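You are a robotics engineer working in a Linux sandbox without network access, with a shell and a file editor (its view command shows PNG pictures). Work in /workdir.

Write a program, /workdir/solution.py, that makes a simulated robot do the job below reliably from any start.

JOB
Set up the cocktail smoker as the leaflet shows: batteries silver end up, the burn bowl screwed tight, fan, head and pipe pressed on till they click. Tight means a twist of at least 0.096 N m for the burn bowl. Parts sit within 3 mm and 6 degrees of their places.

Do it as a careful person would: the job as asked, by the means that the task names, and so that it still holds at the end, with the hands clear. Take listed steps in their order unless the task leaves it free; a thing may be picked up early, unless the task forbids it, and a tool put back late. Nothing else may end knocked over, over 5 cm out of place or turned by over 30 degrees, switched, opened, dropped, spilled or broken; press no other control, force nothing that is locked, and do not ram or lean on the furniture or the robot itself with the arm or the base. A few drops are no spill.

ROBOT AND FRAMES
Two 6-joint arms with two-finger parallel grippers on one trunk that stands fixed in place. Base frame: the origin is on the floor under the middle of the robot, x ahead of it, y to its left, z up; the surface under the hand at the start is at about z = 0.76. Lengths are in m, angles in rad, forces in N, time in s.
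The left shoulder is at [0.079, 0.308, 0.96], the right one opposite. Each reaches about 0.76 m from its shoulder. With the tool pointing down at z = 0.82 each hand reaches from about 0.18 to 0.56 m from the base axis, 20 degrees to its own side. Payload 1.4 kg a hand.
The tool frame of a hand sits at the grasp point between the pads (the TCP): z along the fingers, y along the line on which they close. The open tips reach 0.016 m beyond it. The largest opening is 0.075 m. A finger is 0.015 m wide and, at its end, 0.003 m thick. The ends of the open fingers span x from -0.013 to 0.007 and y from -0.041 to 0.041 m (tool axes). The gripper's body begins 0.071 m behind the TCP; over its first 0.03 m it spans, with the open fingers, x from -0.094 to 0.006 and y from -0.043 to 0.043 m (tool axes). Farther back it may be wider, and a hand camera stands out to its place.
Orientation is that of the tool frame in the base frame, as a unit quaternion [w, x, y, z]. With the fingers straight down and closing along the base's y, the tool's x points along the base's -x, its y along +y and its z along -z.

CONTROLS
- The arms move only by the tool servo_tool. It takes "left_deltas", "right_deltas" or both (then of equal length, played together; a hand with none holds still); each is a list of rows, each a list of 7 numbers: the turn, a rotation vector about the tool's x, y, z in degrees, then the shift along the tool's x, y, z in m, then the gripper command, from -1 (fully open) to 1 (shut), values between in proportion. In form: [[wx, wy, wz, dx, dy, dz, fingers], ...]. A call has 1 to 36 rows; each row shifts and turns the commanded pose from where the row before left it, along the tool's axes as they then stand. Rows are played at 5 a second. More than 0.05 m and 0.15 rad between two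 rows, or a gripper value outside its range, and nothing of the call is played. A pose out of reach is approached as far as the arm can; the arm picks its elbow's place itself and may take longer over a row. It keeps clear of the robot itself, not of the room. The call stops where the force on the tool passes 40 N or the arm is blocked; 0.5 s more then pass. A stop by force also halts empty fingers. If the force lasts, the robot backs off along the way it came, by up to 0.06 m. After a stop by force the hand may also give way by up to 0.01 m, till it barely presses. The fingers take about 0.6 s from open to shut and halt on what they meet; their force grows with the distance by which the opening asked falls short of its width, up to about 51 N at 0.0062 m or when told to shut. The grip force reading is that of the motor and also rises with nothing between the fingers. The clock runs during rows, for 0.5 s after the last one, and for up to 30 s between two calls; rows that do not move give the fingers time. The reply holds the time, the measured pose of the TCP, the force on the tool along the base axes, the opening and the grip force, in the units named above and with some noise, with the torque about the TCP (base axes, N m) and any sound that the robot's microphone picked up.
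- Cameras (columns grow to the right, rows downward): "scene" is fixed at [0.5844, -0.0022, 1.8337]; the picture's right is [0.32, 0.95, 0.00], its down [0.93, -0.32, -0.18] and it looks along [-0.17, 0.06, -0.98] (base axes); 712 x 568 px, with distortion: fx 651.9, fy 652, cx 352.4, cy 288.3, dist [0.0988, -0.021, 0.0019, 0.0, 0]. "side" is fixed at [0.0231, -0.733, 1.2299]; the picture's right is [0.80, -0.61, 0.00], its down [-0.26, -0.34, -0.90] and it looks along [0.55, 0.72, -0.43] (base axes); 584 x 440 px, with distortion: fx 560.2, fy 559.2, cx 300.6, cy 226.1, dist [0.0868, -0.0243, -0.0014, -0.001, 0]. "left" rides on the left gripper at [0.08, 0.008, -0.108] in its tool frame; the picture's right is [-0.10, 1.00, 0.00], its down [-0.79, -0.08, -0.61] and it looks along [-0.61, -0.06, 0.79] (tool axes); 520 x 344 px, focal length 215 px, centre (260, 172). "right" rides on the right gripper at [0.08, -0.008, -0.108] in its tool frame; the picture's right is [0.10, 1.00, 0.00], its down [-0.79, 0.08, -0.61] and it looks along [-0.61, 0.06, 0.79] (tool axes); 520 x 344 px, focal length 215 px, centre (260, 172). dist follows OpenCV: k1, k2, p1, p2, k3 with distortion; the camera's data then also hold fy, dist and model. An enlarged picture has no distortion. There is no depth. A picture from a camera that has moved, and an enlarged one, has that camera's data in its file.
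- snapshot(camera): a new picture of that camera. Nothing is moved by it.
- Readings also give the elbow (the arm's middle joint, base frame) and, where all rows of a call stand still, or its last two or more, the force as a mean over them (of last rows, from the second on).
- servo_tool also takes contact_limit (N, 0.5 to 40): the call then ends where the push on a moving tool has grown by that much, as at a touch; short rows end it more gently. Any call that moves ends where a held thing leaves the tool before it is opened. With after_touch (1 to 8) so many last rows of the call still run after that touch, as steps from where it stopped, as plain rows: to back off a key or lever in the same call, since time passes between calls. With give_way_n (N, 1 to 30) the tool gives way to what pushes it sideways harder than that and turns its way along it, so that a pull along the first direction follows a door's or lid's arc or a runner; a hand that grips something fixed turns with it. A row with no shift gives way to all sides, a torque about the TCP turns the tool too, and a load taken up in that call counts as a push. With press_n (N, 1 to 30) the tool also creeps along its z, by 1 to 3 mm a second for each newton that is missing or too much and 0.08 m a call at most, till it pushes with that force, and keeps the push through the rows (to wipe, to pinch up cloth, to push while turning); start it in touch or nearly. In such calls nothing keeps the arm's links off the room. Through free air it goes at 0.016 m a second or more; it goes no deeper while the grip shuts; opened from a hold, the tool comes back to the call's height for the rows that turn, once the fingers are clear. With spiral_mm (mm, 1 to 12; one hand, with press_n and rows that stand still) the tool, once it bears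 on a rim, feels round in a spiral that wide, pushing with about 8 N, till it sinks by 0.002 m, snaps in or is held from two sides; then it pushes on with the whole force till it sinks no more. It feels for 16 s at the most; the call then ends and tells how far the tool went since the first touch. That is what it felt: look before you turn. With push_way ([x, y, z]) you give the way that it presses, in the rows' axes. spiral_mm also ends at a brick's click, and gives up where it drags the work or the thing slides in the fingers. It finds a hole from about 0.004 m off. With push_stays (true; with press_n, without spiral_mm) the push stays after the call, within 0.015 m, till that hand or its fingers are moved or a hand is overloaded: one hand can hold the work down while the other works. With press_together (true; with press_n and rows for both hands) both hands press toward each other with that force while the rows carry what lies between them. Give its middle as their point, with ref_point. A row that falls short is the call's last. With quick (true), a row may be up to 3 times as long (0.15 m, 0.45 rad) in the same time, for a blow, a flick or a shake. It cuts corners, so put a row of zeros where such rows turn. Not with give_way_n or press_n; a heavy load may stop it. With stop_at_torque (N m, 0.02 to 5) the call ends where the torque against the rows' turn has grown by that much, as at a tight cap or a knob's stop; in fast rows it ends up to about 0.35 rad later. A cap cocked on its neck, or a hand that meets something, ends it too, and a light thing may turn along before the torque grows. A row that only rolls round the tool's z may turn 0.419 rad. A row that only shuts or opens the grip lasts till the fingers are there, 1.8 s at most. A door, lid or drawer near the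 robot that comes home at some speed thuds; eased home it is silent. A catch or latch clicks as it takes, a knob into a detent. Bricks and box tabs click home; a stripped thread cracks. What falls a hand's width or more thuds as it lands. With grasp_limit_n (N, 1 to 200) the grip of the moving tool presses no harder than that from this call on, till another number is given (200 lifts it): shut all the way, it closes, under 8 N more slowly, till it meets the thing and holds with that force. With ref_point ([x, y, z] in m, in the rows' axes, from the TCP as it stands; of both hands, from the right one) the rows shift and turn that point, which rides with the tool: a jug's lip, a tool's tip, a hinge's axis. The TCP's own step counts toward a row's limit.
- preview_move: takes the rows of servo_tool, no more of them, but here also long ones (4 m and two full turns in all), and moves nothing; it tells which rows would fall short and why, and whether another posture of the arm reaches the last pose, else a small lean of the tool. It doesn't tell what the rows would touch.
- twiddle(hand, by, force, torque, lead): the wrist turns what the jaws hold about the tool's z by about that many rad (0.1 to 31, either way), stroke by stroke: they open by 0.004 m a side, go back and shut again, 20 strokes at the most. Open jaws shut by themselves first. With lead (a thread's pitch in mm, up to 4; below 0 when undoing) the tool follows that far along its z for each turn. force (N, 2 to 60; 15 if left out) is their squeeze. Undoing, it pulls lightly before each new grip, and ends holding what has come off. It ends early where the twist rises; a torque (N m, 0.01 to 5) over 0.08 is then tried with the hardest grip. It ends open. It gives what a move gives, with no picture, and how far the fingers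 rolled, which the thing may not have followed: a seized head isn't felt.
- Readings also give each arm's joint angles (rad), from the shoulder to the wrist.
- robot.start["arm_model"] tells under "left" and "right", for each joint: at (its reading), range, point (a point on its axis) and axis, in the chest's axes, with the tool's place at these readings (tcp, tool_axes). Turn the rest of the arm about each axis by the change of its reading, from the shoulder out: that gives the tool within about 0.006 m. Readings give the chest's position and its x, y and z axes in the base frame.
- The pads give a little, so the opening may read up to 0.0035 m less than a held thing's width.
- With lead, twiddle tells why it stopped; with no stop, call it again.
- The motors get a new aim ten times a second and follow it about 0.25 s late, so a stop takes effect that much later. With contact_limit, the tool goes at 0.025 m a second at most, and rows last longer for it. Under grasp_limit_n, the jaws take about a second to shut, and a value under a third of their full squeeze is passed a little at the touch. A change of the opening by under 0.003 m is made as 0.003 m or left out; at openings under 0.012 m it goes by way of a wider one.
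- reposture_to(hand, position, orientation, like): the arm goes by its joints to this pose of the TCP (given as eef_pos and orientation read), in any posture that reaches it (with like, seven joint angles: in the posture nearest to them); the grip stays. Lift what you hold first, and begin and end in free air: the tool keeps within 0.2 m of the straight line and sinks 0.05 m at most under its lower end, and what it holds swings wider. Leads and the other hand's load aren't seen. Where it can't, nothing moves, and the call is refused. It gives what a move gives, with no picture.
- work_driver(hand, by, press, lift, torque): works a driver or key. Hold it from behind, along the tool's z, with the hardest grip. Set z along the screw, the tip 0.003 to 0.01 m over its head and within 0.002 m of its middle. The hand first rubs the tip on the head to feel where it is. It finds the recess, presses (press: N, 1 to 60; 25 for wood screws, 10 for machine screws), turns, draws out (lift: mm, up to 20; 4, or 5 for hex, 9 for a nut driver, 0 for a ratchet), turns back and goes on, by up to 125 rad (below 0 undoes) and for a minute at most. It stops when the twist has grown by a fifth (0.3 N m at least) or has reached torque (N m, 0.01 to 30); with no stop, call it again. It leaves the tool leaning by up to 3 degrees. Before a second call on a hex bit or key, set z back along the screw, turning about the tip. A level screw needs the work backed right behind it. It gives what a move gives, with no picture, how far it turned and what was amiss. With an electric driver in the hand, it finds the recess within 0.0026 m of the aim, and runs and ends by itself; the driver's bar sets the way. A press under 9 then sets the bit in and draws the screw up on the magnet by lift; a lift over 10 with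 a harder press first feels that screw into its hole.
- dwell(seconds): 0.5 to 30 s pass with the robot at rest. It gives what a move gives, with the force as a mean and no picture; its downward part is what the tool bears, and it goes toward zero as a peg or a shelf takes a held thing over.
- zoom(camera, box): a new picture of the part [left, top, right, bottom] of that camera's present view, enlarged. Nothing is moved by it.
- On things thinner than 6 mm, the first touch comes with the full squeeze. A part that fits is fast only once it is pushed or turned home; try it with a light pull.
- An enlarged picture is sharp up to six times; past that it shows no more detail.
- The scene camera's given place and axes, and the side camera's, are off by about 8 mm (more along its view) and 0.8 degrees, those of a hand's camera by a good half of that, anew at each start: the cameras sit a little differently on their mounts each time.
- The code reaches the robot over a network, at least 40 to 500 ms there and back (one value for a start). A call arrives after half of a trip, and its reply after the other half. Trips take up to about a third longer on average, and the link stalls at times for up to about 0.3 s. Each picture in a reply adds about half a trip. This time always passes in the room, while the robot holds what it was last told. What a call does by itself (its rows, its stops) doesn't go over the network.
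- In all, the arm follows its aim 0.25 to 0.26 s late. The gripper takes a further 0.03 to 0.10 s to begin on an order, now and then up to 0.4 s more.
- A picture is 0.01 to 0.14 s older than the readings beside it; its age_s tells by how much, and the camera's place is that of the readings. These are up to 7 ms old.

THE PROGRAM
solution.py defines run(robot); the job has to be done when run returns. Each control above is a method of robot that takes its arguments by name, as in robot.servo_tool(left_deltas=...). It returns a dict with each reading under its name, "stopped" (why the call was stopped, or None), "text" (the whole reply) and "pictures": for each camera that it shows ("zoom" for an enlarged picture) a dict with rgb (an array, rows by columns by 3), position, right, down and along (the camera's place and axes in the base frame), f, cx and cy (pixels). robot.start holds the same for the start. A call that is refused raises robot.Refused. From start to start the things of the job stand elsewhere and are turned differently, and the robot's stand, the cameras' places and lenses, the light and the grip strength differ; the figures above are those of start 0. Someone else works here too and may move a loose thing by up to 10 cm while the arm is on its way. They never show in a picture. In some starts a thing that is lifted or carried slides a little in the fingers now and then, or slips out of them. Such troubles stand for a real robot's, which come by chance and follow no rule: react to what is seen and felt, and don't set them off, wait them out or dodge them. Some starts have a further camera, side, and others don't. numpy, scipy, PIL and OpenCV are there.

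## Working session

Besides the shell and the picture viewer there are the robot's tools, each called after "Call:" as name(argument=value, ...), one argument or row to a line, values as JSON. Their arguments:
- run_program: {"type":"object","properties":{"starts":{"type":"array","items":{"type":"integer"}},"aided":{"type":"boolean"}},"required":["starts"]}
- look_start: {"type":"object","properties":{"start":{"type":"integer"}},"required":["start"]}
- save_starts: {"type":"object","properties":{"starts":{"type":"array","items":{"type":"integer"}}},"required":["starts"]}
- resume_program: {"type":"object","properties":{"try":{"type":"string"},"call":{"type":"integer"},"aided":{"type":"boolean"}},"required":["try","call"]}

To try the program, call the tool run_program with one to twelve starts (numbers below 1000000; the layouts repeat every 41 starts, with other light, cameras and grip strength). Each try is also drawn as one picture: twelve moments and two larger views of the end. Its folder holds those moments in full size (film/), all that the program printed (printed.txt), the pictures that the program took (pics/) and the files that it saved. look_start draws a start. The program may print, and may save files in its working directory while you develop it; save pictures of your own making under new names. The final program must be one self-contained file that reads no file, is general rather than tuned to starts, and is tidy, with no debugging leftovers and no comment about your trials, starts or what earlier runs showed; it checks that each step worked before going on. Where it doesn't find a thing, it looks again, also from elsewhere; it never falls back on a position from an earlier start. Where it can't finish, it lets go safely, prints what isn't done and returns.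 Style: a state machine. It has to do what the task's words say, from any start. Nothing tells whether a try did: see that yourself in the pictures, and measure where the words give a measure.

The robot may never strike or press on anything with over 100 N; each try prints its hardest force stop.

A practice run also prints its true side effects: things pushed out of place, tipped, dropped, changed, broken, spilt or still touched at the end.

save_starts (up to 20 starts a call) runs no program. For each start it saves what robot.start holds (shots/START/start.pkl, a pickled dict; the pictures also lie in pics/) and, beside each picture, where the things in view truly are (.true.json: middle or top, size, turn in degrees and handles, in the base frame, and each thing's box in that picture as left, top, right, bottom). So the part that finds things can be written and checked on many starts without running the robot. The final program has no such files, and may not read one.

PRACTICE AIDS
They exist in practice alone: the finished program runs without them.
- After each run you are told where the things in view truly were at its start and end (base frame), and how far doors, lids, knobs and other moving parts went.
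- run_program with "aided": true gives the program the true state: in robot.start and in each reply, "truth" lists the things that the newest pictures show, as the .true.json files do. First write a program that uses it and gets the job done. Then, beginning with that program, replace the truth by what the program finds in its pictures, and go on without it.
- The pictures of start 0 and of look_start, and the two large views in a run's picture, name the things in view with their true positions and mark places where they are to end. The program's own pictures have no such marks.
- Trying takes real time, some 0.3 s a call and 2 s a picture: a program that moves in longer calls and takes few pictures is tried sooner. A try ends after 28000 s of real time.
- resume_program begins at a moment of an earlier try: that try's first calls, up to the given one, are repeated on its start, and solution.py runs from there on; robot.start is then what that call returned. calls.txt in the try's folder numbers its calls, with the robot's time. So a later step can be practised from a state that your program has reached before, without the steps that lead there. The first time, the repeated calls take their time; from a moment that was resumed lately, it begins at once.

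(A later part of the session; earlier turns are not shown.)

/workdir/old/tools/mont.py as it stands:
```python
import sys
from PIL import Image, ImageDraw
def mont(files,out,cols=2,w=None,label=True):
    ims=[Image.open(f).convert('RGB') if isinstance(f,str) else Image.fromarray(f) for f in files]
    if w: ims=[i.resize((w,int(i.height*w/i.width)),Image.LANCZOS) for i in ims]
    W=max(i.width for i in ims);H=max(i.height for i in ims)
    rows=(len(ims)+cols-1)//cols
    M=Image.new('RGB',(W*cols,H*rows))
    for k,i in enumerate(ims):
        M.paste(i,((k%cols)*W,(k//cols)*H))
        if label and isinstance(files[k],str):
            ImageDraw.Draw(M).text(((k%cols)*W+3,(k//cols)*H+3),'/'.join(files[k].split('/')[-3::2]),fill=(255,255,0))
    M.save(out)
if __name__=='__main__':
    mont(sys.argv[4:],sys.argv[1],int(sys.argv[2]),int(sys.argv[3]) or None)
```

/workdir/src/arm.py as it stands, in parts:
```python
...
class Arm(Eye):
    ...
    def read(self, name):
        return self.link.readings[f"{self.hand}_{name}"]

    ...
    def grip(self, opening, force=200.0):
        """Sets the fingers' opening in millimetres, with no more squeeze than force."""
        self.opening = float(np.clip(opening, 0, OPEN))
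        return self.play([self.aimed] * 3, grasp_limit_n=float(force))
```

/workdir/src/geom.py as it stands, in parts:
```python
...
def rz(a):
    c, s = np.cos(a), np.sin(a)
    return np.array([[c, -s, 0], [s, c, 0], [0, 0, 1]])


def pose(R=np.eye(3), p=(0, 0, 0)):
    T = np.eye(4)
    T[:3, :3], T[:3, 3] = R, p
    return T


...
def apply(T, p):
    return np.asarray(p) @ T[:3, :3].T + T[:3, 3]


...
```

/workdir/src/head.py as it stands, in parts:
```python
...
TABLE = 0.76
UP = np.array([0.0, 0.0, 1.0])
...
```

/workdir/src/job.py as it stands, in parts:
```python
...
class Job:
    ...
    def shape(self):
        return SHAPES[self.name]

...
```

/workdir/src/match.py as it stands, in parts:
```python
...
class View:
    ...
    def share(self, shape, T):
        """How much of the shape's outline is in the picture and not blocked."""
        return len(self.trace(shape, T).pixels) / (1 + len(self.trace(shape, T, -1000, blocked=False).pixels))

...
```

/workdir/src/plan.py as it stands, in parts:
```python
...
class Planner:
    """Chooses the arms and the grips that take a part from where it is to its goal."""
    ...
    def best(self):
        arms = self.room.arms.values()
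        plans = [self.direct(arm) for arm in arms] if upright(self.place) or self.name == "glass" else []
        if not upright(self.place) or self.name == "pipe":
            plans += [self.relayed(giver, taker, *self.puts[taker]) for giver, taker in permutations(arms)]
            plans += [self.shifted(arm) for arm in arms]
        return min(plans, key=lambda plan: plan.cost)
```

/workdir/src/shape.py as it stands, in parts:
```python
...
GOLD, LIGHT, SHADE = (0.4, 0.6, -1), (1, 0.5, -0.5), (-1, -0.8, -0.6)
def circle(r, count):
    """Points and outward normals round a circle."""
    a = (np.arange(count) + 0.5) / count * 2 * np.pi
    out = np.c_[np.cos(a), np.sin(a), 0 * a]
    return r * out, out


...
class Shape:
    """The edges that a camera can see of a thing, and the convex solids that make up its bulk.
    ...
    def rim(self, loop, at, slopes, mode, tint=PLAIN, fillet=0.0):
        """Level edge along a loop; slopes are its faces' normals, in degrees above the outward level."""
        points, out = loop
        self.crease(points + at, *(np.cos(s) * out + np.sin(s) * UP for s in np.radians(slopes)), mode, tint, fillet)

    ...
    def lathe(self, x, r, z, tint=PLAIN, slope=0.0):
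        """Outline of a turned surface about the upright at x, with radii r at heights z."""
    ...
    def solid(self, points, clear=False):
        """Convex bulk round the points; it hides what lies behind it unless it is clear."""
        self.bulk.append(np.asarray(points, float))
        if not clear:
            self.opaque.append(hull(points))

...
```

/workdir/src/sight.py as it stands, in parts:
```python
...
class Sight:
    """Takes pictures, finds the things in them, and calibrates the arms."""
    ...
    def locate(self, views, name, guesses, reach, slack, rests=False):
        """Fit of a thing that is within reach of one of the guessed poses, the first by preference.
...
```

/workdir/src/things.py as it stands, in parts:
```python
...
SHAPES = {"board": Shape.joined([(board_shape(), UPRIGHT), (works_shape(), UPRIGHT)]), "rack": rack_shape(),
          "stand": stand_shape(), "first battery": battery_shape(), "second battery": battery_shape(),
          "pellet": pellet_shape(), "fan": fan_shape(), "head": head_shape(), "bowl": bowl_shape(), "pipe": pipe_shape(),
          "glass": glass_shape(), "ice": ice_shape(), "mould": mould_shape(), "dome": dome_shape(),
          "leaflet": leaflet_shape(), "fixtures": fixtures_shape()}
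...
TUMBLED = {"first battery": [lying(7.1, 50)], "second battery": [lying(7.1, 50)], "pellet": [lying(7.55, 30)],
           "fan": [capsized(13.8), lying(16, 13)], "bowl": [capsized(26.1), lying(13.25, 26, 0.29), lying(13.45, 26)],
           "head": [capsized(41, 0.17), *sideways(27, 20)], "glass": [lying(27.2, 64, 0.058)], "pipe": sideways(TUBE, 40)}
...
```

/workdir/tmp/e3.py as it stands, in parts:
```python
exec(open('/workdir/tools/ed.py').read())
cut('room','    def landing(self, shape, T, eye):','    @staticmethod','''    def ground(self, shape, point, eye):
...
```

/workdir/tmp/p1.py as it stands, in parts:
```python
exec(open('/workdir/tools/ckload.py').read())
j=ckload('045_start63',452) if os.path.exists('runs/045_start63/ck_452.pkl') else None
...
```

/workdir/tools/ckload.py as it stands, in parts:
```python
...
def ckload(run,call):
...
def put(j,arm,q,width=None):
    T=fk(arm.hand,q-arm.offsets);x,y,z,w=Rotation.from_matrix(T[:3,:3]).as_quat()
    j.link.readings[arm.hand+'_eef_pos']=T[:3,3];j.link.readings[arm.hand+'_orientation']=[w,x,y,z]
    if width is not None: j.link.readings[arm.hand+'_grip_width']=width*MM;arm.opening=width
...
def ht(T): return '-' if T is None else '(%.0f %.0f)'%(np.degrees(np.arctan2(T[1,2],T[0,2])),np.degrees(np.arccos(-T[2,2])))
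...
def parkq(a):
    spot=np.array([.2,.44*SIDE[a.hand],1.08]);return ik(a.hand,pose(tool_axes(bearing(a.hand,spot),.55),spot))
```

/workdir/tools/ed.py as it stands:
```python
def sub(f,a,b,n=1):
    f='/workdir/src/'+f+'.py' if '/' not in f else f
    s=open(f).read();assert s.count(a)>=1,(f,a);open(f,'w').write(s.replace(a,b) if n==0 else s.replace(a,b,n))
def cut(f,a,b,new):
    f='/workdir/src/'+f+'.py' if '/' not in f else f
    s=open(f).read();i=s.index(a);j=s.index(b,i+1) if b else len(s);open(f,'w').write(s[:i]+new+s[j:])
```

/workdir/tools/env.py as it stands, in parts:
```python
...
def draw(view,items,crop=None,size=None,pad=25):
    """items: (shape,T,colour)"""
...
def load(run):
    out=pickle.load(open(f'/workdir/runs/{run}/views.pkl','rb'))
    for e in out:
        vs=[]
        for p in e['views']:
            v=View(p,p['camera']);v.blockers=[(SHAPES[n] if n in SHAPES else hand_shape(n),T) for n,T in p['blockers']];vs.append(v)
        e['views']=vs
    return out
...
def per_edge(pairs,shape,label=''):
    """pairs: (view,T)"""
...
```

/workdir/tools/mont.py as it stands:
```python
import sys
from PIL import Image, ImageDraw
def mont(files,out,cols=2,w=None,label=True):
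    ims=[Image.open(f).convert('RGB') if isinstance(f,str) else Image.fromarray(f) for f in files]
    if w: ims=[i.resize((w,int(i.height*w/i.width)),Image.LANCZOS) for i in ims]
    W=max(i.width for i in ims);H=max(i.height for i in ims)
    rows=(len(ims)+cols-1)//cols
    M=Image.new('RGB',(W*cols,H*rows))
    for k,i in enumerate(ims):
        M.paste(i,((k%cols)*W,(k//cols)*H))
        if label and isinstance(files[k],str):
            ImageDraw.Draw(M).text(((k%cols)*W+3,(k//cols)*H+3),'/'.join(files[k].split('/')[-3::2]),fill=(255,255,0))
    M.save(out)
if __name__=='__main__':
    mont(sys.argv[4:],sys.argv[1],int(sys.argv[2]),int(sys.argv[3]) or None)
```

View /workdir/tmp/a.png

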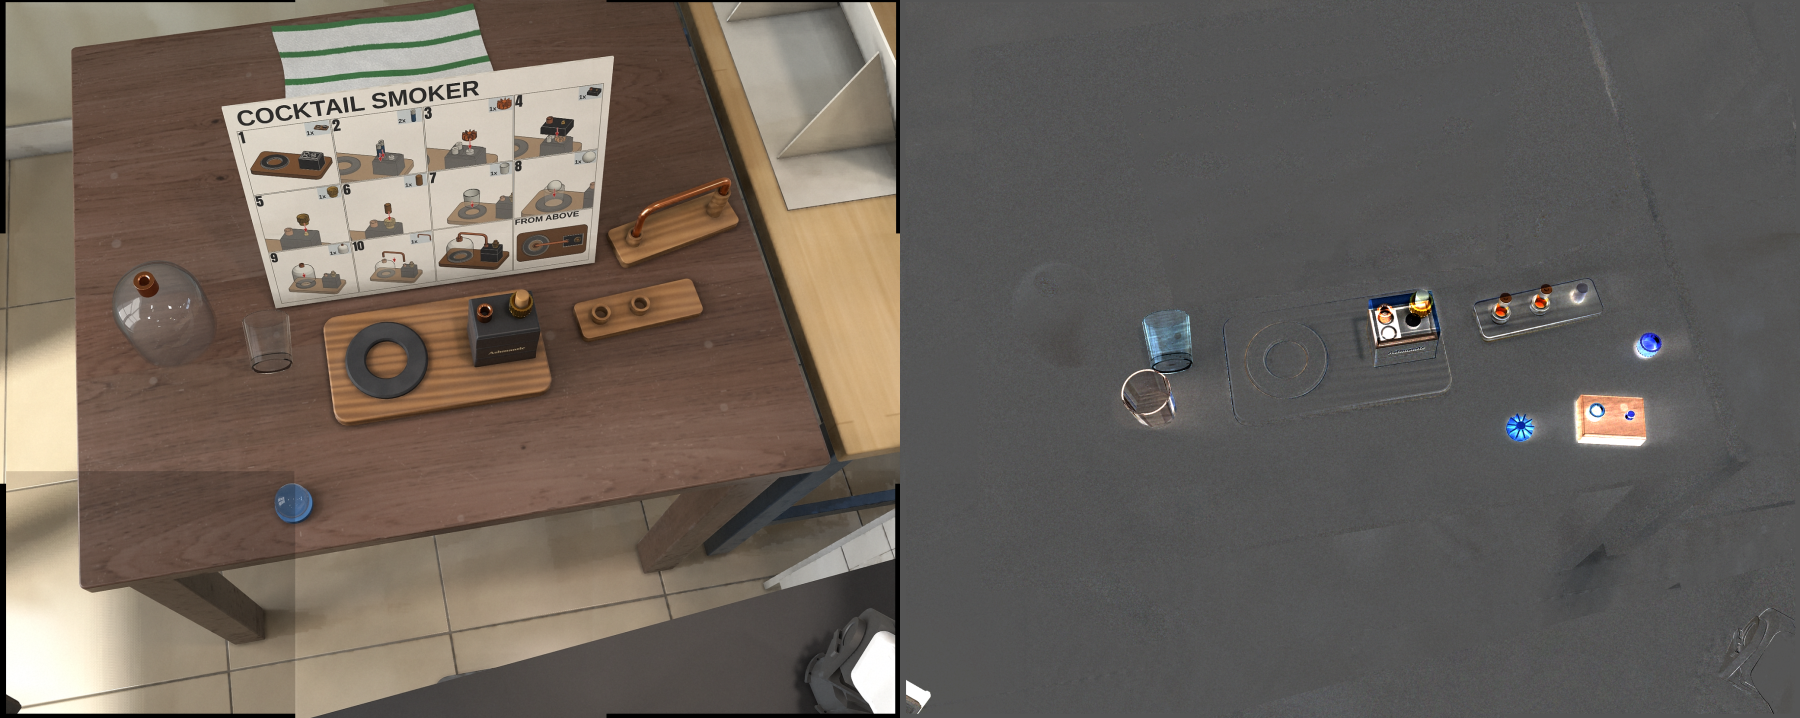

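```bash
cd /workdir && cat tools/env.py; ls runs/049_start102/ck_5* ; cat > tmp/g1.py <<'E'
exec(open('/workdir/tools/ckload.py').read())
import time
j=ckload('049_start102',547)
for a in j.arms.values(): put(j,a,parkq(a),75);a.load=None
for xy in [(607,194),(500,200),(450,100),(560,200)]:
  for yaw in range(0,360,45):
    j.places['glass']=pose(rz(np.radians(yaw-3)),[xy[0]/1e3,xy[1]/1e3,TABLE])@TUMBLED['glass'][0]
    t=time.time();p=Planner(j.room,'glass',j.goal,[]).best()
    print(xy,yaw,p.arm and (p.arm.hand,'%.1f'%p.cost,ht(p.pick),ht(p.put)),p.taker and ('relay',(p.grip[:3,3]*1e3).round(),ht(p.meeting@p.grip)),'%.1f s'%(time.time()-t))
E
python tmp/g1.py
```

```text
import pickle,time,os,sys,json
for f in open('/workdir/src/ORDER').read().split():
    exec(compile(open('/workdir/src/'+f+'.py').read(),f+'.py','exec'))
sys.path.insert(0,'/workdir/tools')
from mont import mont
np.set_printoptions(precision=2,suppress=True,linewidth=200)
def draw(view,items,crop=None,size=None,pad=25):
    """items: (shape,T,colour)"""
    trs=[(view.trace(s,T),c) for s,T,c in items]
    im=np.uint8(np.clip(view.rgb,0,255));o=np.zeros(2);k=1
    if crop is not None:
        px=np.vstack([trs[i][0].pixels for i in crop])
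        if len(px):
            c=(px.min(0)+px.max(0))/2;r=(px.max(0)-px.min(0)).max()/2+pad
            o=np.maximum(c-r,0).astype(int);e=(c+r).astype(int);im=im[o[1]:e[1],o[0]:e[0]]
    if size:
        k=size/max(im.shape[:2]);im=cv2.resize(im,None,fx=k,fy=k,interpolation=cv2.INTER_CUBIC if k>1 else cv2.INTER_AREA)
    im=np.ascontiguousarray(im)
    for t,c in trs:
        for p in t.pixels:
            q=np.round((p-o+.5)*k-.5).astype(int)
            if 0<=q[0]<im.shape[1]-1 and 0<=q[1]<im.shape[0]-1: im[q[1]:q[1]+2,q[0]:q[0]+2]=c
    return im
NAMES={'oak pellet':'pellet','rocks glass':'glass','ice ball':'ice','smoke dome':'dome','fan wheel':'fan','smoker head':'head','burn bowl':'bowl','smoke pipe':'pipe','ice mould':'mould','smoker board':'board','leaflet':'leaflet'}
def true_poses(truth):
    out={};nb=0
    for t in truth:
        n=NAMES.get(t['name'])
        if t['name']=='battery': n=('first battery','second battery')[nb];nb+=1
        if t['name']=='parts holder': n='rack' if t['size'][2]<.04 else 'stand'
        if n is None or 'centre' not in t: continue
        out[n]=pose(rz(np.radians(t['yaw']+(180 if n=='stand' else 0))),[*t['centre'][:2],t['foot_top_z'][0]])
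    if 'rack' not in out and 'pellet' in out: out['rack']=out['pellet']@shift(-52,0,-14)
    if 'stand' not in out and 'pipe' in out: out['stand']=out['pipe']@shift(0,0,-14)
    return out
def load(run):
    out=pickle.load(open(f'/workdir/runs/{run}/views.pkl','rb'))
    for e in out:
        vs=[]
        for p in e['views']:
            v=View(p,p['camera']);v.blockers=[(SHAPES[n] if n in SHAPES else hand_shape(n),T) for n,T in p['blockers']];vs.append(v)
        e['views']=vs
    return out
def show(entries,out='tmp/a.png',cols=3,size=520,pick=None):
    ims=[]
    for e in entries:
        for k,v in enumerate(e['views']):
            if pick is None or k in pick:
                im=draw(v,[(SHAPES[n] if n in SHAPES else finger_shape(n),T,c) for (n,T),c in zip(e['fits'],[(255,0,255),(0,255,0),(0,255,255)])],None,size)
                im=np.ascontiguousarray(im[::-1,::-1]);cv2.putText(im,e['tag'],(3,14),0,.5,(255,255,0),1);ims.append(im)
    mont(ims,out,cols)
def per_edge(pairs,shape,label=''):
    """pairs: (view,T)"""
    import copy
    for k,e in enumerate(shape.edges):
        s=copy.copy(shape);s.edges=[e];sup=[];off=[];sup0=[]
        for v,T in pairs:
            b=v.blockers;v.blockers=[x for x in b if x[0] is not shape];t=v.trace(s,T);v.blockers=b
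            if not len(t.pixels): continue
            o,w=v.edges_near(t,5);l=np.minimum(w*2,1)*np.exp(-.5*(o/1.2)**2);sup+=list(l.max(1))
            j=(w*np.exp(-.5*(o/3)**2)).argmax(1);i=np.arange(len(j));ok=w[i,j]>.2;off+=list((o[i,j]/t.scale*1e3)[ok])
            o,w=v.edges_near(t._replace(tints=t.tints*0),5);sup0+=list((np.minimum(w*2,1)*np.exp(-.5*(o/1.2)**2)).max(1))
        p=e[0](np.array([100,-200,200.]))[0]
        if sup: print(label,k,'z %.1f..%.1f x %.0f..%.0f'%(p[:,2].min(),p[:,2].max(),p[:,0].min(),p[:,0].max()),e[1],'n',len(sup),'sup %.2f plain %.2f'%(np.mean(sup),np.mean(sup0)),'off',np.percentile(off,[25,50,75]) if off else '')
runs/049_start102/ck_519.pkl
runs/049_start102/ck_524.pkl
runs/049_start102/ck_533.pkl
runs/049_start102/ck_544.pkl
runs/049_start102/ck_546.pkl
runs/049_start102/ck_547.pkl
(607, 194) 0 ('left', '10.1', '(-3 30)', '(36 40)') ('relay', array([-0., -7., 58.]), '(46 48)') 2.0 s
(607, 194) 45 ('left', '11.8', '(42 40)', '(36 40)') ('relay', array([-0., -7., 58.]), '(76 67)') 1.7 s
(607, 194) 90 ('left', '34.8', '(-32 53)', '(-24 65)') None 1.5 s
(607, 194) 135 ('left', '42.1', '(-48 30)', '-') None 3.0 s
(607, 194) 180 ('left', '41.5', '(-3 25)', '-') None 3.3 s
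(607, 194) 225 ('left', '13.0', '(14 37)', '(-24 55)') None 4.7 s
(607, 194) 270 ('left', '9.6', '(37 36)', '(-24 65)') None 1.6 s
(607, 194) 315 ('left', '11.2', '(-48 50)', '(36 40)') ('relay', array([-0., -7., 58.]), '(87 49)') 1.7 s
(500, 200) 0 ('left', '10.0', '(-3 25)', '(36 40)') ('relay', array([-0., -7., 58.]), '(71 35)') 2.6 s
(500, 200) 45 ('left', '7.7', '(-88 36)', '(-24 65)') None 3.3 s
(500, 200) 90 ('left', '5.9', '(-93 42)', '(-24 45)') None 5.3 s
(500, 200) 135 ('left', '11.5', '(-48 5)', '(36 40)') ('relay', array([ 0.,  7., 58.]), '(63 49)') 3.5 s
(500, 200) 180 ('left', '11.4', '(-3 5)', '(36 40)') ('relay', array([ 0.,  7., 58.]), '(63 49)') 4.2 s
(500, 200) 225 ('left', '11.0', '(42 37)', '(-24 50)') None 5.9 s
(500, 200) 270 ('left', '6.4', '(59 37)', '(-24 55)') None 4.5 s
(500, 200) 315 ('left', '10.2', '(-48 25)', '(36 40)') ('relay', array([-0., -7., 58.]), '(71 35)') 2.7 s
(450, 100) 0 ('right', '9.9', '(-3 40)', '(-24 25)') ('relay', array([ 0.,  5., 59.]), '(-92 63)') 3.4 s
(450, 100) 45 ('left', '6.6', '(-105 33)', '(-24 60)') None 3.5 s
(450, 100) 90 ('left', '10.5', '(-70 24)', '(-24 65)') None 5.1 s
(450, 100) 135 ('right', '7.8', '(2 36)', '(36 65)') None 4.0 s
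(450, 100) 180 ('left', '11.5', '(-3 5)', '(36 40)') ('relay', array([ 0.,  7., 58.]), '(63 49)') 5.9 s
(450, 100) 225 ('left', '6.2', '(42 42)', '(-24 45)') None 7.4 s
(450, 100) 270 ('left', '6.6', '(54 33)', '(-24 60)') None 5.0 s
(450, 100) 315 ('right', '8.4', '(82 36)', '(36 65)') None 2.9 s
(560, 200) 0 ('left', '9.9', '(-3 25)', '(36 40)') ('relay', array([-0., -7., 58.]), '(71 35)') 2.0 s
(560, 200) 45 ('left', '10.4', '(42 25)', '(36 40)') ('relay', array([-0., -7., 58.]), '(71 35)') 2.1 s
(560, 200) 90 ('left', '7.8', '(-43 36)', '(-24 65)') None 4.5 s
(560, 200) 135 ('left', '15.6', '(-48 10)', '(36 40)') ('relay', array([ 0.,  7., 58.]), '(63 49)') 3.5 s
(560, 200) 180 ('left', '14.8', '(-3 10)', '(36 40)') ('relay', array([ 0.,  7., 58.]), '(63 49)') 3.5 s
(560, 200) 225 ('left', '12.2', '(14 37)', '(-24 55)') None 5.3 s
(560, 200) 270 ('left', '7.0', '(47 29)', '(-24 65)') None 3.3 s
(560, 200) 315 ('left', '10.2', '(-48 25)', '(36 40)') ('relay', array([-0., -7., 58.]), '(71 35)') 2.1 s
```

```bash
cd /workdir && sed -n 1,140p src/shape.py; cat > tmp/g2.py <<'E'
exec(open('/workdir/tools/env.py').read())
O=[e for e in load('049_start102') if e['tag'].startswith('overview')][2:11]
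P=pose(rz(np.radians(-3)),[.607,.196,TABLE])@TUMBLED['glass'][0]
ims=[];pairs=[]
for e in O:
    v=e['views'][0]
    if v.share(SHAPES['glass'],P)<.5: continue
    S=Sight.__new__(Sight)
    f=S.locate([v],'glass',[P],0.015,4,True);print(e['tag'],f.support,f.count,f.pose[:3,3]);pairs.append((v,f.pose))
    ims+=[draw(v,[(SHAPES['glass'],f.pose,(255,0,255))],[0],420)]
per_edge(pairs,SHAPES['glass'])
mont(ims,'tmp/a.png',4)
E
python tmp/g2.py
```

```text
# ---------------------------------------------------------------- edge models, built in millimetres

PLAIN, WARM, BLUE, GREY = (0, 0, 0), (1, 0, -1), (-1, 0, 1), (-1, -0.3, 0.3)
GOLD, LIGHT, SHADE = (0.4, 0.6, -1), (1, 0.5, -0.5), (-1, -0.8, -0.6)


def circle(r, count):
    """Points and outward normals round a circle."""
    a = (np.arange(count) + 0.5) / count * 2 * np.pi
    out = np.c_[np.cos(a), np.sin(a), 0 * a]
    return r * out, out


def oblong(a, b, corner, count):
    """Points and outward normals round a rectangle of half sides a, b; count per side and per corner."""
    points, normals = [], []
    for k, (u, v, n) in enumerate([(a, b, count[1]), (b, a, count[0])] * 2):
        along = ((np.arange(n) + 0.5) / n * 2 - 1) * (v - corner)
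        arc = circle(1, 4 * count[2])[1][:count[2]]
        at = np.vstack([np.c_[np.full(n, u), along, np.zeros(n)], [u - corner, v - corner, 0] + corner * arc])
        points.append(at @ rz(k * np.pi / 2).T)
        normals.append(np.vstack([np.tile([1.0, 0, 0], (n, 1)), arc]) @ rz(k * np.pi / 2).T)
    return np.vstack(points), np.vstack(normals)


def corners(*values):
    return np.array(list(product(*values)), float)


def hull(points):
    """Face planes, in metres, of the convex solid round points in millimetres."""
    return np.unique(np.round(ConvexHull(np.asarray(points) * MM).equations, 6), axis=0)


class Shape:
    """The edges that a camera can see of a thing, and the convex solids that make up its bulk.

    An edge's tint is the mix of log red, green and blue that is higher on its inner side than on its outer.
    """

    def __init__(self):
        self.edges, self.opaque, self.bulk, self.members = [], [], [], [self]

    def crease(self, points, outer, inner, mode, tint=PLAIN, fillet=0.0):
        """Edge between two faces. It counts where "any" face shows, "both" do, or one alone ("outline")."""
        outer, inner = (np.broadcast_to(unit(face), points.shape) for face in (outer, inner))
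        tangent, middle = unit(np.cross(outer, inner)), outer + inner
        core = points - fillet * middle / (1 + dots(outer, inner))[:, None]

        def seen(eye):
            ray = unit(eye - points)
            a, b = dots(outer, ray), dots(inner, ray)
            normal, outline = unit(np.cross(tangent, ray)), a * b < 0
            normal *= np.sign(dots(normal, np.where(outline[:, None], middle, outer - inner)))[:, None]
            shows = {"any": np.maximum(a, b) > 0.03, "both": np.minimum(a, b) > 0.05, "outline": outline}[mode]
            return core + fillet * np.where(outline[:, None], normal, unit(middle)), normal, shows

        self.edges.append((seen, tint))

    def rim(self, loop, at, slopes, mode, tint=PLAIN, fillet=0.0):
        """Level edge along a loop; slopes are its faces' normals, in degrees above the outward level."""
        points, out = loop
        self.crease(points + at, *(np.cos(s) * out + np.sin(s) * UP for s in np.radians(slopes)), mode, tint, fillet)

    def uprights(self, x, a, b, heights, tint, fillet=0.0):
        for sx, sy in product((1, -1), repeat=2):
            self.crease(corners([x + sx * a], [sy * b], heights), [sx, 0, 0], [0, sy, 0], "outline", tint, fillet)

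    def wire(self, points, tangent, outward, tint=PLAIN):
        """Edge that is always part of the outline."""
        def seen(eye):
            normal = unit(np.cross(tangent, eye - points))
            return points, normal * np.sign(normal @ outward)[:, None], np.ones(len(points), bool)

        self.edges.append((seen, tint))

    def lathe(self, x, r, z, tint=PLAIN, slope=0.0):
        """Outline of a turned surface about the upright at x, with radii r at heights z."""
        r, z, slope = (np.tile(v, 2) for v in np.broadcast_arrays(r, z, slope))
        side = np.repeat([1, -1], len(z) // 2)

        def seen(eye):
            c = (r - np.tan(slope) * (eye[2] - z)) / max(np.hypot(eye[0] - x, eye[1]), 1e-9)
            a = np.arctan2(eye[1], eye[0] - x) + side * np.arccos(np.clip(c, -1, 1))
            normal = np.c_[np.cos(a) * np.cos(slope), np.sin(a) * np.cos(slope), np.sin(slope)]
            return np.c_[x + r * np.cos(a), r * np.sin(a), z], normal, np.abs(c) < 0.97

        self.edges.append((seen, tint))

    def tube(self, line, r, count, tint):
        """Round tube along a polyline in the plane of x and z."""
        for a, b in zip(line, line[1:]):
            ring = circle(r, 8)[0] @ [[0, 1, 0], np.cross(unit(b - a), [0, 1, 0]), UP]
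            self.solid(np.vstack([a + ring, b + ring]))
        length = np.r_[0, np.cumsum(np.linalg.norm(np.diff(line, axis=0), axis=1))]
        centre = np.array([np.interp(np.linspace(1, length[-1] - 1, count), length, v) for v in line.T]).T
        centre, tangent = np.tile(centre, (2, 1)), np.tile(unit(np.gradient(centre, axis=0)), (2, 1))
        side = np.repeat([1, -1], count)[:, None]

        def seen(eye):
            ray = eye - centre
            across = ray - tangent * dots(ray, tangent)[:, None]
            c = np.minimum(r / np.linalg.norm(across, axis=1), 1)[:, None]
            normal = unit(across) * c + unit(np.cross(tangent, across)) * side * np.sqrt(1 - c * c)
            return centre + r * normal, normal, np.abs(dots(unit(ray), tangent)) < 0.93

        self.edges.append((seen, tint))

    def ball(self, centre, r, count):
        def seen(eye):
            w = unit(eye - centre)
            u = unit(np.cross(w, [0.3, 0.5, 0.1]))
            c = r / np.linalg.norm(eye - centre)
            normal = circle(1, count)[0] @ [u, np.cross(w, u), w] * np.sqrt(1 - c * c) + c * w
            return centre + r * normal, normal, np.ones(count, bool)

        self.edges.append((seen, PLAIN))
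        self.solid(centre + r * np.vstack([circle(np.cos(a), 12)[0] + np.sin(a) * UP for a in np.linspace(-1.4, 1.4, 7)]))

    def solid(self, points, clear=False):
        """Convex bulk round the points; it hides what lies behind it unless it is clear."""
        self.bulk.append(np.asarray(points, float))
        if not clear:
            self.opaque.append(hull(points))

    def prism(self, points, at, z0, z1, clear=False):
        self.solid(np.vstack([points + [*at, z0], points + [*at, z1]]), clear)

    def plate(self, a, b, corner, height, fillet, count):
        """Wooden plate with round corners."""
        loop = oblong(a, b, corner, count)
        self.rim(loop, (0, 0, height), (0, 90), "outline", WARM, fillet)
        self.rim(loop, (0, 0, 0), (0, -90), "outline", WARM, fillet)
        self.prism(oblong(a - 1, b - 1, corner, (2, 2, 2))[0], (0, 0), 2, height - 1.5)

    def boss(self, x, r, z0, z1, tint, count=28):
        """Upright cylinder that stands on a face."""
        self.lathe(x, r, np.linspace(z0 + 1, z1 - 1, 10), tint)
overview right 0.22593075593681938 77 [0.6  0.2  0.79]
overview scene 0.5947619556053544 94 [0.58 0.2  0.78]
overview left 0.6349221190885752 93 [0.57 0.2  0.79]
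overview right 0.4432111503867538 94 [0.58 0.19 0.78]
overview left 0.564142048532208 94 [0.57 0.2  0.79]
overview right 0.5497077603453653 87 [0.58 0.19 0.79]
overview left 0.6122358906033845 95 [0.57 0.21 0.78]
overview scene 0.5922150188323979 94 [0.58 0.2  0.78]
overview left 0.6297194158366781 93 [0.57 0.2  0.79]
 0 z 64.0..64.0 x -29..29 (-1, -0.8, -0.6) n 200 sup 0.39 plain 0.52 off [-0.62 -0.09  0.56]
 1 z 64.0..64.0 x -27..27 (-1, -0.8, -0.6) n 205 sup 0.20 plain 0.38 off [-2.71 -0.64  0.21]
 2 z 3.0..61.0 x -23..28 (0, 0, 0) n 287 sup 0.82 plain 0.82 off [-0.13  0.1   0.2 ]
 3 z 0.0..0.0 x -25..25 (0, 0, 0) n 129 sup 0.70 plain 0.70 off [-0.63 -0.18  0.16]
```

View /workdir/tmp/a.png

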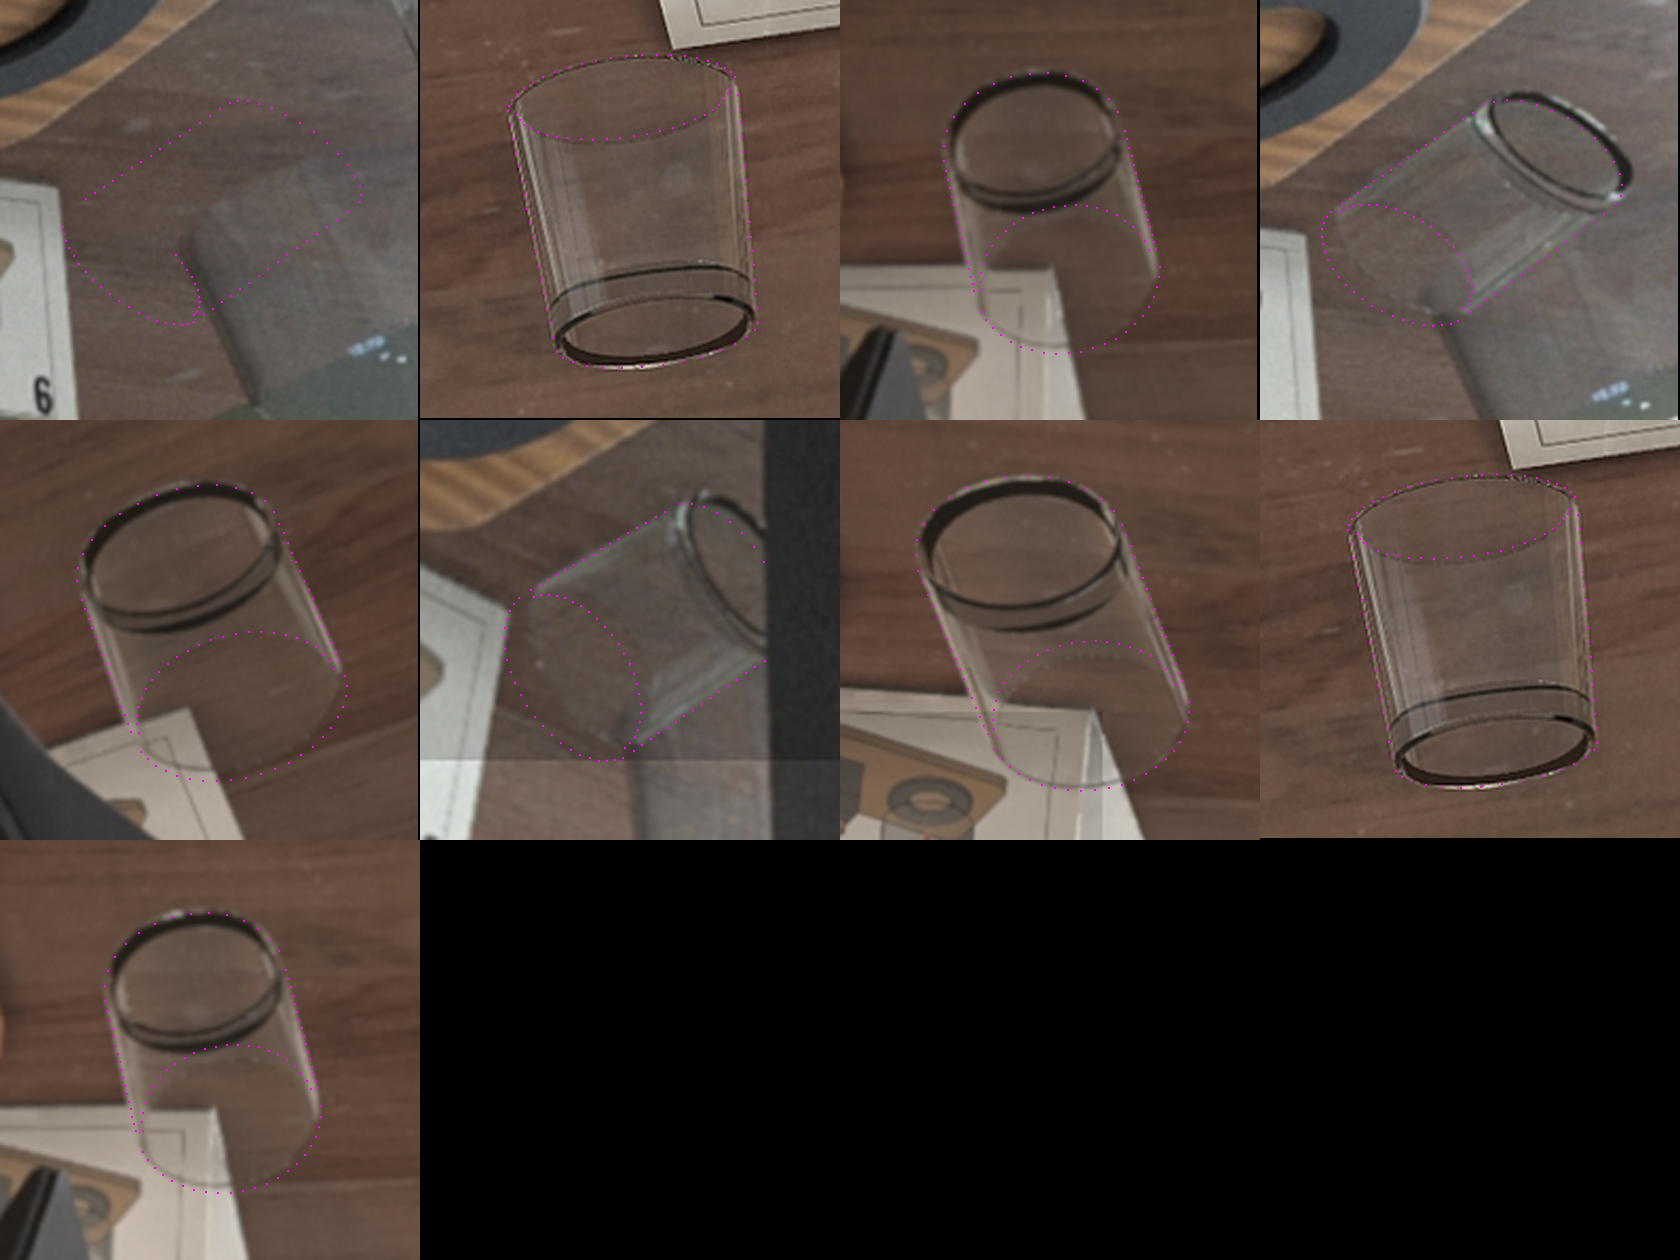

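```bash
cd /workdir && python - <<'E'
exec(open('tools/ed.py').read())
sub('src/shape.py','''It counts where "any" face shows, "both" do, or one alone ("outline")."""''','''It counts where "any" face shows, "both" do, the "inner" does, or one alone ("outline")."""''')
sub('src/shape.py','''"both": np.minimum(a, b) > 0.05, "outline"''','''"both": np.minimum(a, b) > 0.05, "inner": b > 0, "outline"''')
E
cat > tmp/g2.py <<'E'
exec(open('/workdir/tools/env.py').read())
O=[e for e in load('049_start102') if e['tag'].startswith('overview')][3:17]
P=pose(rz(np.radians(-3)),[.607,.196,TABLE])@TUMBLED['glass'][0]
ims=[];pairs=[]
for e in O:
    v=e['views'][0]
    if v.share(SHAPES['glass'],P)<.5: continue
    S=Sight.__new__(Sight)
    f=S.locate([v],'glass',[P],0.015,4,True);pairs.append((v,f.pose))
s=Shape()
for z in (0,6,8,10):
  for r in (22,23,24,25):
    s.rim(circle(r,40),(0,0,z),(180,-90),'inner',SHADE)
    s.rim(circle(r,40),(0,0,z),(0,-90),'inner',SHADE)
per_edge(pairs,s)
E
python tmp/g2.py
```

```text
 0 z 0.0..0.0 x -22..22 (-1, -0.8, -0.6) n 544 sup 0.39 plain 0.52 off [-0.82  0.57  1.37]
 1 z 0.0..0.0 x -22..22 (-1, -0.8, -0.6) n 544 sup 0.27 plain 0.52 off [0.04 1.3  2.27]
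 2 z 0.0..0.0 x -23..23 (-1, -0.8, -0.6) n 543 sup 0.31 plain 0.54 off [-0.82  1.14  1.86]
 3 z 0.0..0.0 x -23..23 (-1, -0.8, -0.6) n 543 sup 0.38 plain 0.54 off [0.07 1.05 1.85]
 4 z 0.0..0.0 x -24..24 (-1, -0.8, -0.6) n 543 sup 0.33 plain 0.67 off [-1.11  0.51  2.48]
 5 z 0.0..0.0 x -24..24 (-1, -0.8, -0.6) n 543 sup 0.50 plain 0.67 off [-0.41  0.49  1.26]
 6 z 0.0..0.0 x -25..25 (-1, -0.8, -0.6) n 540 sup 0.40 plain 0.70 off [-0.86 -0.08  2.32]
 7 z 0.0..0.0 x -25..25 (-1, -0.8, -0.6) n 540 sup 0.50 plain 0.70 off [-1.12 -0.16  0.59]
 8 z 6.0..6.0 x -22..22 (-1, -0.8, -0.6) n 560 sup 0.15 plain 0.27 off [-2.54 -1.43  1.1 ]
 9 z 6.0..6.0 x -22..22 (-1, -0.8, -0.6) n 560 sup 0.18 plain 0.27 off [-1.76 -0.63  1.23]
 10 z 6.0..6.0 x -23..23 (-1, -0.8, -0.6) n 560 sup 0.20 plain 0.34 off [-2.08 -1.36  0.73]
 11 z 6.0..6.0 x -23..23 (-1, -0.8, -0.6) n 560 sup 0.22 plain 0.34 off [-2.09 -0.06  0.88]
 12 z 6.0..6.0 x -24..24 (-1, -0.8, -0.6) n 560 sup 0.25 plain 0.41 off [-1.91 -1.07  0.57]
 13 z 6.0..6.0 x -24..24 (-1, -0.8, -0.6) n 560 sup 0.26 plain 0.41 off [-1.99 -0.3   0.8 ]
 14 z 6.0..6.0 x -25..25 (-1, -0.8, -0.6) n 554 sup 0.30 plain 0.42 off [-1.51 -0.8   0.21]
 15 z 6.0..6.0 x -25..25 (-1, -0.8, -0.6) n 554 sup 0.23 plain 0.42 off [-1.68 -0.66  1.21]
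 16 z 8.0..8.0 x -22..22 (-1, -0.8, -0.6) n 560 sup 0.17 plain 0.31 off [-2.64 -0.7   1.78]
 17 z 8.0..8.0 x -22..22 (-1, -0.8, -0.6) n 560 sup 0.22 plain 0.31 off [-1.45 -0.18  1.46]
 18 z 8.0..8.0 x -23..23 (-1, -0.8, -0.6) n 560 sup 0.19 plain 0.33 off [-2.82 -0.98  0.55]
 19 z 8.0..8.0 x -23..23 (-1, -0.8, -0.6) n 560 sup 0.21 plain 0.33 off [-1.86 -0.34  1.17]
 20 z 8.0..8.0 x -24..24 (-1, -0.8, -0.6) n 560 sup 0.21 plain 0.33 off [-2.54 -1.7   0.19]
 21 z 8.0..8.0 x -24..24 (-1, -0.8, -0.6) n 560 sup 0.20 plain 0.33 off [-1.92 -0.53  0.99]
 22 z 8.0..8.0 x -25..25 (-1, -0.8, -0.6) n 560 sup 0.25 plain 0.34 off [-1.77 -1.01  0.33]
 23 z 8.0..8.0 x -25..25 (-1, -0.8, -0.6) n 560 sup 0.18 plain 0.34 off [-2.05 -0.62  1.09]
 24 z 10.0..10.0 x -22..22 (-1, -0.8, -0.6) n 560 sup 0.18 plain 0.34 off [-2.11  0.15  1.54]
 25 z 10.0..10.0 x -22..22 (-1, -0.8, -0.6) n 560 sup 0.24 plain 0.34 off [-1.86 -0.39  1.05]
 26 z 10.0..10.0 x -23..23 (-1, -0.8, -0.6) n 560 sup 0.15 plain 0.32 off [-2.72  0.04  1.49]
 27 z 10.0..10.0 x -23..23 (-1, -0.8, -0.6) n 560 sup 0.24 plain 0.32 off [-1.9  -0.52  0.6 ]
 28 z 10.0..10.0 x -24..24 (-1, -0.8, -0.6) n 560 sup 0.14 plain 0.31 off [-2.65 -1.5   1.18]
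 29 z 10.0..10.0 x -24..24 (-1, -0.8, -0.6) n 560 sup 0.24 plain 0.31 off [-2.14 -0.76  0.21]
 30 z 10.0..10.0 x -25..25 (-1, -0.8, -0.6) n 560 sup 0.17 plain 0.31 off [-2.07 -1.05  1.2 ]
 31 z 10.0..10.0 x -25..25 (-1, -0.8, -0.6) n 560 sup 0.21 plain 0.31 off [-1.85 -0.81  0.15]
```

```bash
cd /workdir && cat > tmp/g2.py <<'E'
exec(open('/workdir/tools/env.py').read())
O=[e for e in load('049_start102') if e['tag'].startswith('overview')][3:9]
P=pose(rz(np.radians(-4)),[.607,.196,TABLE])@TUMBLED['glass'][0]
def g(z,r0):
    s = Shape()
    s.rim(circle(29.1, 48), (0, 0, 64), (0, 90), "inner", SHADE)
    s.rim(circle(27, 48), (0, 0, 64), (180, 90), "inner", SHADE)
    s.lathe(0, np.linspace(25.6, 28.9, 16), np.linspace(3, 61, 16), slope=-0.058)
    s.rim(circle(25.4, 30), (0, 0, 0), (-4, -90), "outline")
    s.rim(circle(r0, 40), (0, 0, 0), (-4, -90), "both")
    s.rim(circle(25.9, 40), (0, 0, z), (-4, -90), "both")
    s.solid(np.vstack([circle(25.4, 16)[0], circle(29.1, 16)[0] + 64 * UP]), clear=True)
    return s
for z,r0 in ((8,25.4),(10,25.4),(9,24.5),(9,25.4)):
  ims=[];pairs=[];SHAPES['glass']=g(z,r0)
  for e in O:
    v=e['views'][0]
    S=Sight.__new__(Sight)
    f=S.locate([v],'glass',[P],0.015,4,True);print(e['tag'],'%.2f'%f.support,f.count,apply(f.pose,[0,0,.032])*1e3,f.pose[:3,2]);pairs.append((v,f.pose))
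    ims+=[draw(v,[(SHAPES['glass'],f.pose,(255,0,255))],[0],420)]
  per_edge(pairs,SHAPES['glass'])
mont(ims,'tmp/a.png',3)
E
python tmp/g2.py
```

```text
overview scene 0.91 85 [606.84 198.25 789.17] [ 0.99 -0.05  0.09]
overview left 0.85 85 [603.44 202.69 789.03] [ 0.99 -0.02  0.15]
overview right 0.77 85 [608.5  191.59 780.29] [ 0.99 -0.08  0.07]
overview left 0.84 85 [606.36 196.89 788.19] [ 0.99 -0.05  0.15]
overview right 0.83 68 [610.27 201.68 782.64] [ 0.99 -0.11  0.09]
overview left 0.83 86 [605.41 207.66 787.1 ] [ 0.99 -0.01  0.13]
 2 z 3.0..61.0 x -23..28 (0, 0, 0) n 189 sup 0.89 plain 0.89 off [-0.21  0.05  0.17]
 3 z 0.0..0.0 x -25..25 (0, 0, 0) n 82 sup 0.81 plain 0.81 off [-0.59 -0.1   0.1 ]
 4 z 0.0..0.0 x -25..25 (0, 0, 0) n 110 sup 0.86 plain 0.86 off [-0.41 -0.03  0.17]
 5 z 8.0..8.0 x -26..26 (0, 0, 0) n 113 sup 0.76 plain 0.76 off [-0.56  0.04  0.27]
overview scene 0.87 85 [606.26 198.27 789.18] [ 0.99 -0.06  0.13]
overview left 0.78 85 [603.66 202.52 788.4 ] [ 0.99 -0.01  0.16]
overview right 0.72 85 [608.23 191.88 780.21] [ 0.99 -0.12  0.09]
overview left 0.77 85 [608.61 196.96 785.64] [ 0.99 -0.05  0.16]
overview right 0.84 68 [609.93 201.67 782.61] [ 0.99 -0.11  0.1 ]
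overview left 0.78 86 [605.83 207.48 786.75] [ 1.   -0.02  0.09]
 2 z 3.0..61.0 x -23..28 (0, 0, 0) n 189 sup 0.89 plain 0.89 off [-0.28  0.08  0.18]
 3 z 0.0..0.0 x -25..25 (0, 0, 0) n 82 sup 0.79 plain 0.79 off [-0.72 -0.14  0.04]
 4 z 0.0..0.0 x -25..25 (0, 0, 0) n 110 sup 0.82 plain 0.82 off [-0.15  0.2   0.63]
 5 z 10.0..10.0 x -26..26 (0, 0, 0) n 113 sup 0.61 plain 0.61 off [-1.19 -0.59 -0.16]
overview scene 0.91 85 [606.14 198.21 789.94] [ 0.99 -0.05  0.12]
overview left 0.81 85 [607.01 201.59 785.46] [ 0.99 -0.02  0.14]
overview right 0.73 85 [606.52 189.14 781.76] [ 0.99 -0.1   0.1 ]
overview left 0.81 85 [606.96 196.93 787.33] [ 0.99 -0.05  0.14]
overview right 0.84 68 [609.55 200.56 783.35] [ 0.99 -0.1   0.1 ]
overview left 0.81 86 [609.03 205.52 782.79] [ 0.99 -0.01  0.11]
 2 z 3.0..61.0 x -23..28 (0, 0, 0) n 189 sup 0.87 plain 0.87 off [-0.15  0.12  0.29]
 3 z 0.0..0.0 x -25..25 (0, 0, 0) n 82 sup 0.82 plain 0.82 off [-0.67 -0.11  0.05]
 4 z 0.0..0.0 x -24..24 (0, 0, 0) n 110 sup 0.83 plain 0.83 off [-0.11  0.21  0.52]
 5 z 9.0..9.0 x -26..26 (0, 0, 0) n 113 sup 0.71 plain 0.71 off [-0.76 -0.45 -0.02]
overview scene 0.90 85 [606.25 198.23 789.64] [ 0.99 -0.06  0.12]
overview left 0.84 85 [603.36 202.65 788.87] [ 0.99 -0.02  0.16]
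overview right 0.73 85 [608.77 189.35 781.82] [ 0.98 -0.16  0.13]
overview left 0.83 85 [608.39 196.95 785.99] [ 0.99 -0.05  0.15]
overview right 0.84 68 [610.45 201.79 782.43] [ 0.99 -0.11  0.1 ]
overview left 0.85 86 [608.5  205.85 783.46] [ 0.99 -0.    0.12]
 2 z 3.0..61.0 x -23..28 (0, 0, 0) n 189 sup 0.88 plain 0.88 off [-0.14  0.11  0.24]
 3 z 0.0..0.0 x -25..25 (0, 0, 0) n 82 sup 0.81 plain 0.81 off [-0.65 -0.07  0.09]
 4 z 0.0..0.0 x -25..25 (0, 0, 0) n 110 sup 0.83 plain 0.83 off [-0.27  0.01  0.45]
 5 z 9.0..9.0 x -26..26 (0, 0, 0) n 113 sup 0.75 plain 0.75 off [-0.65 -0.19  0.11]
```

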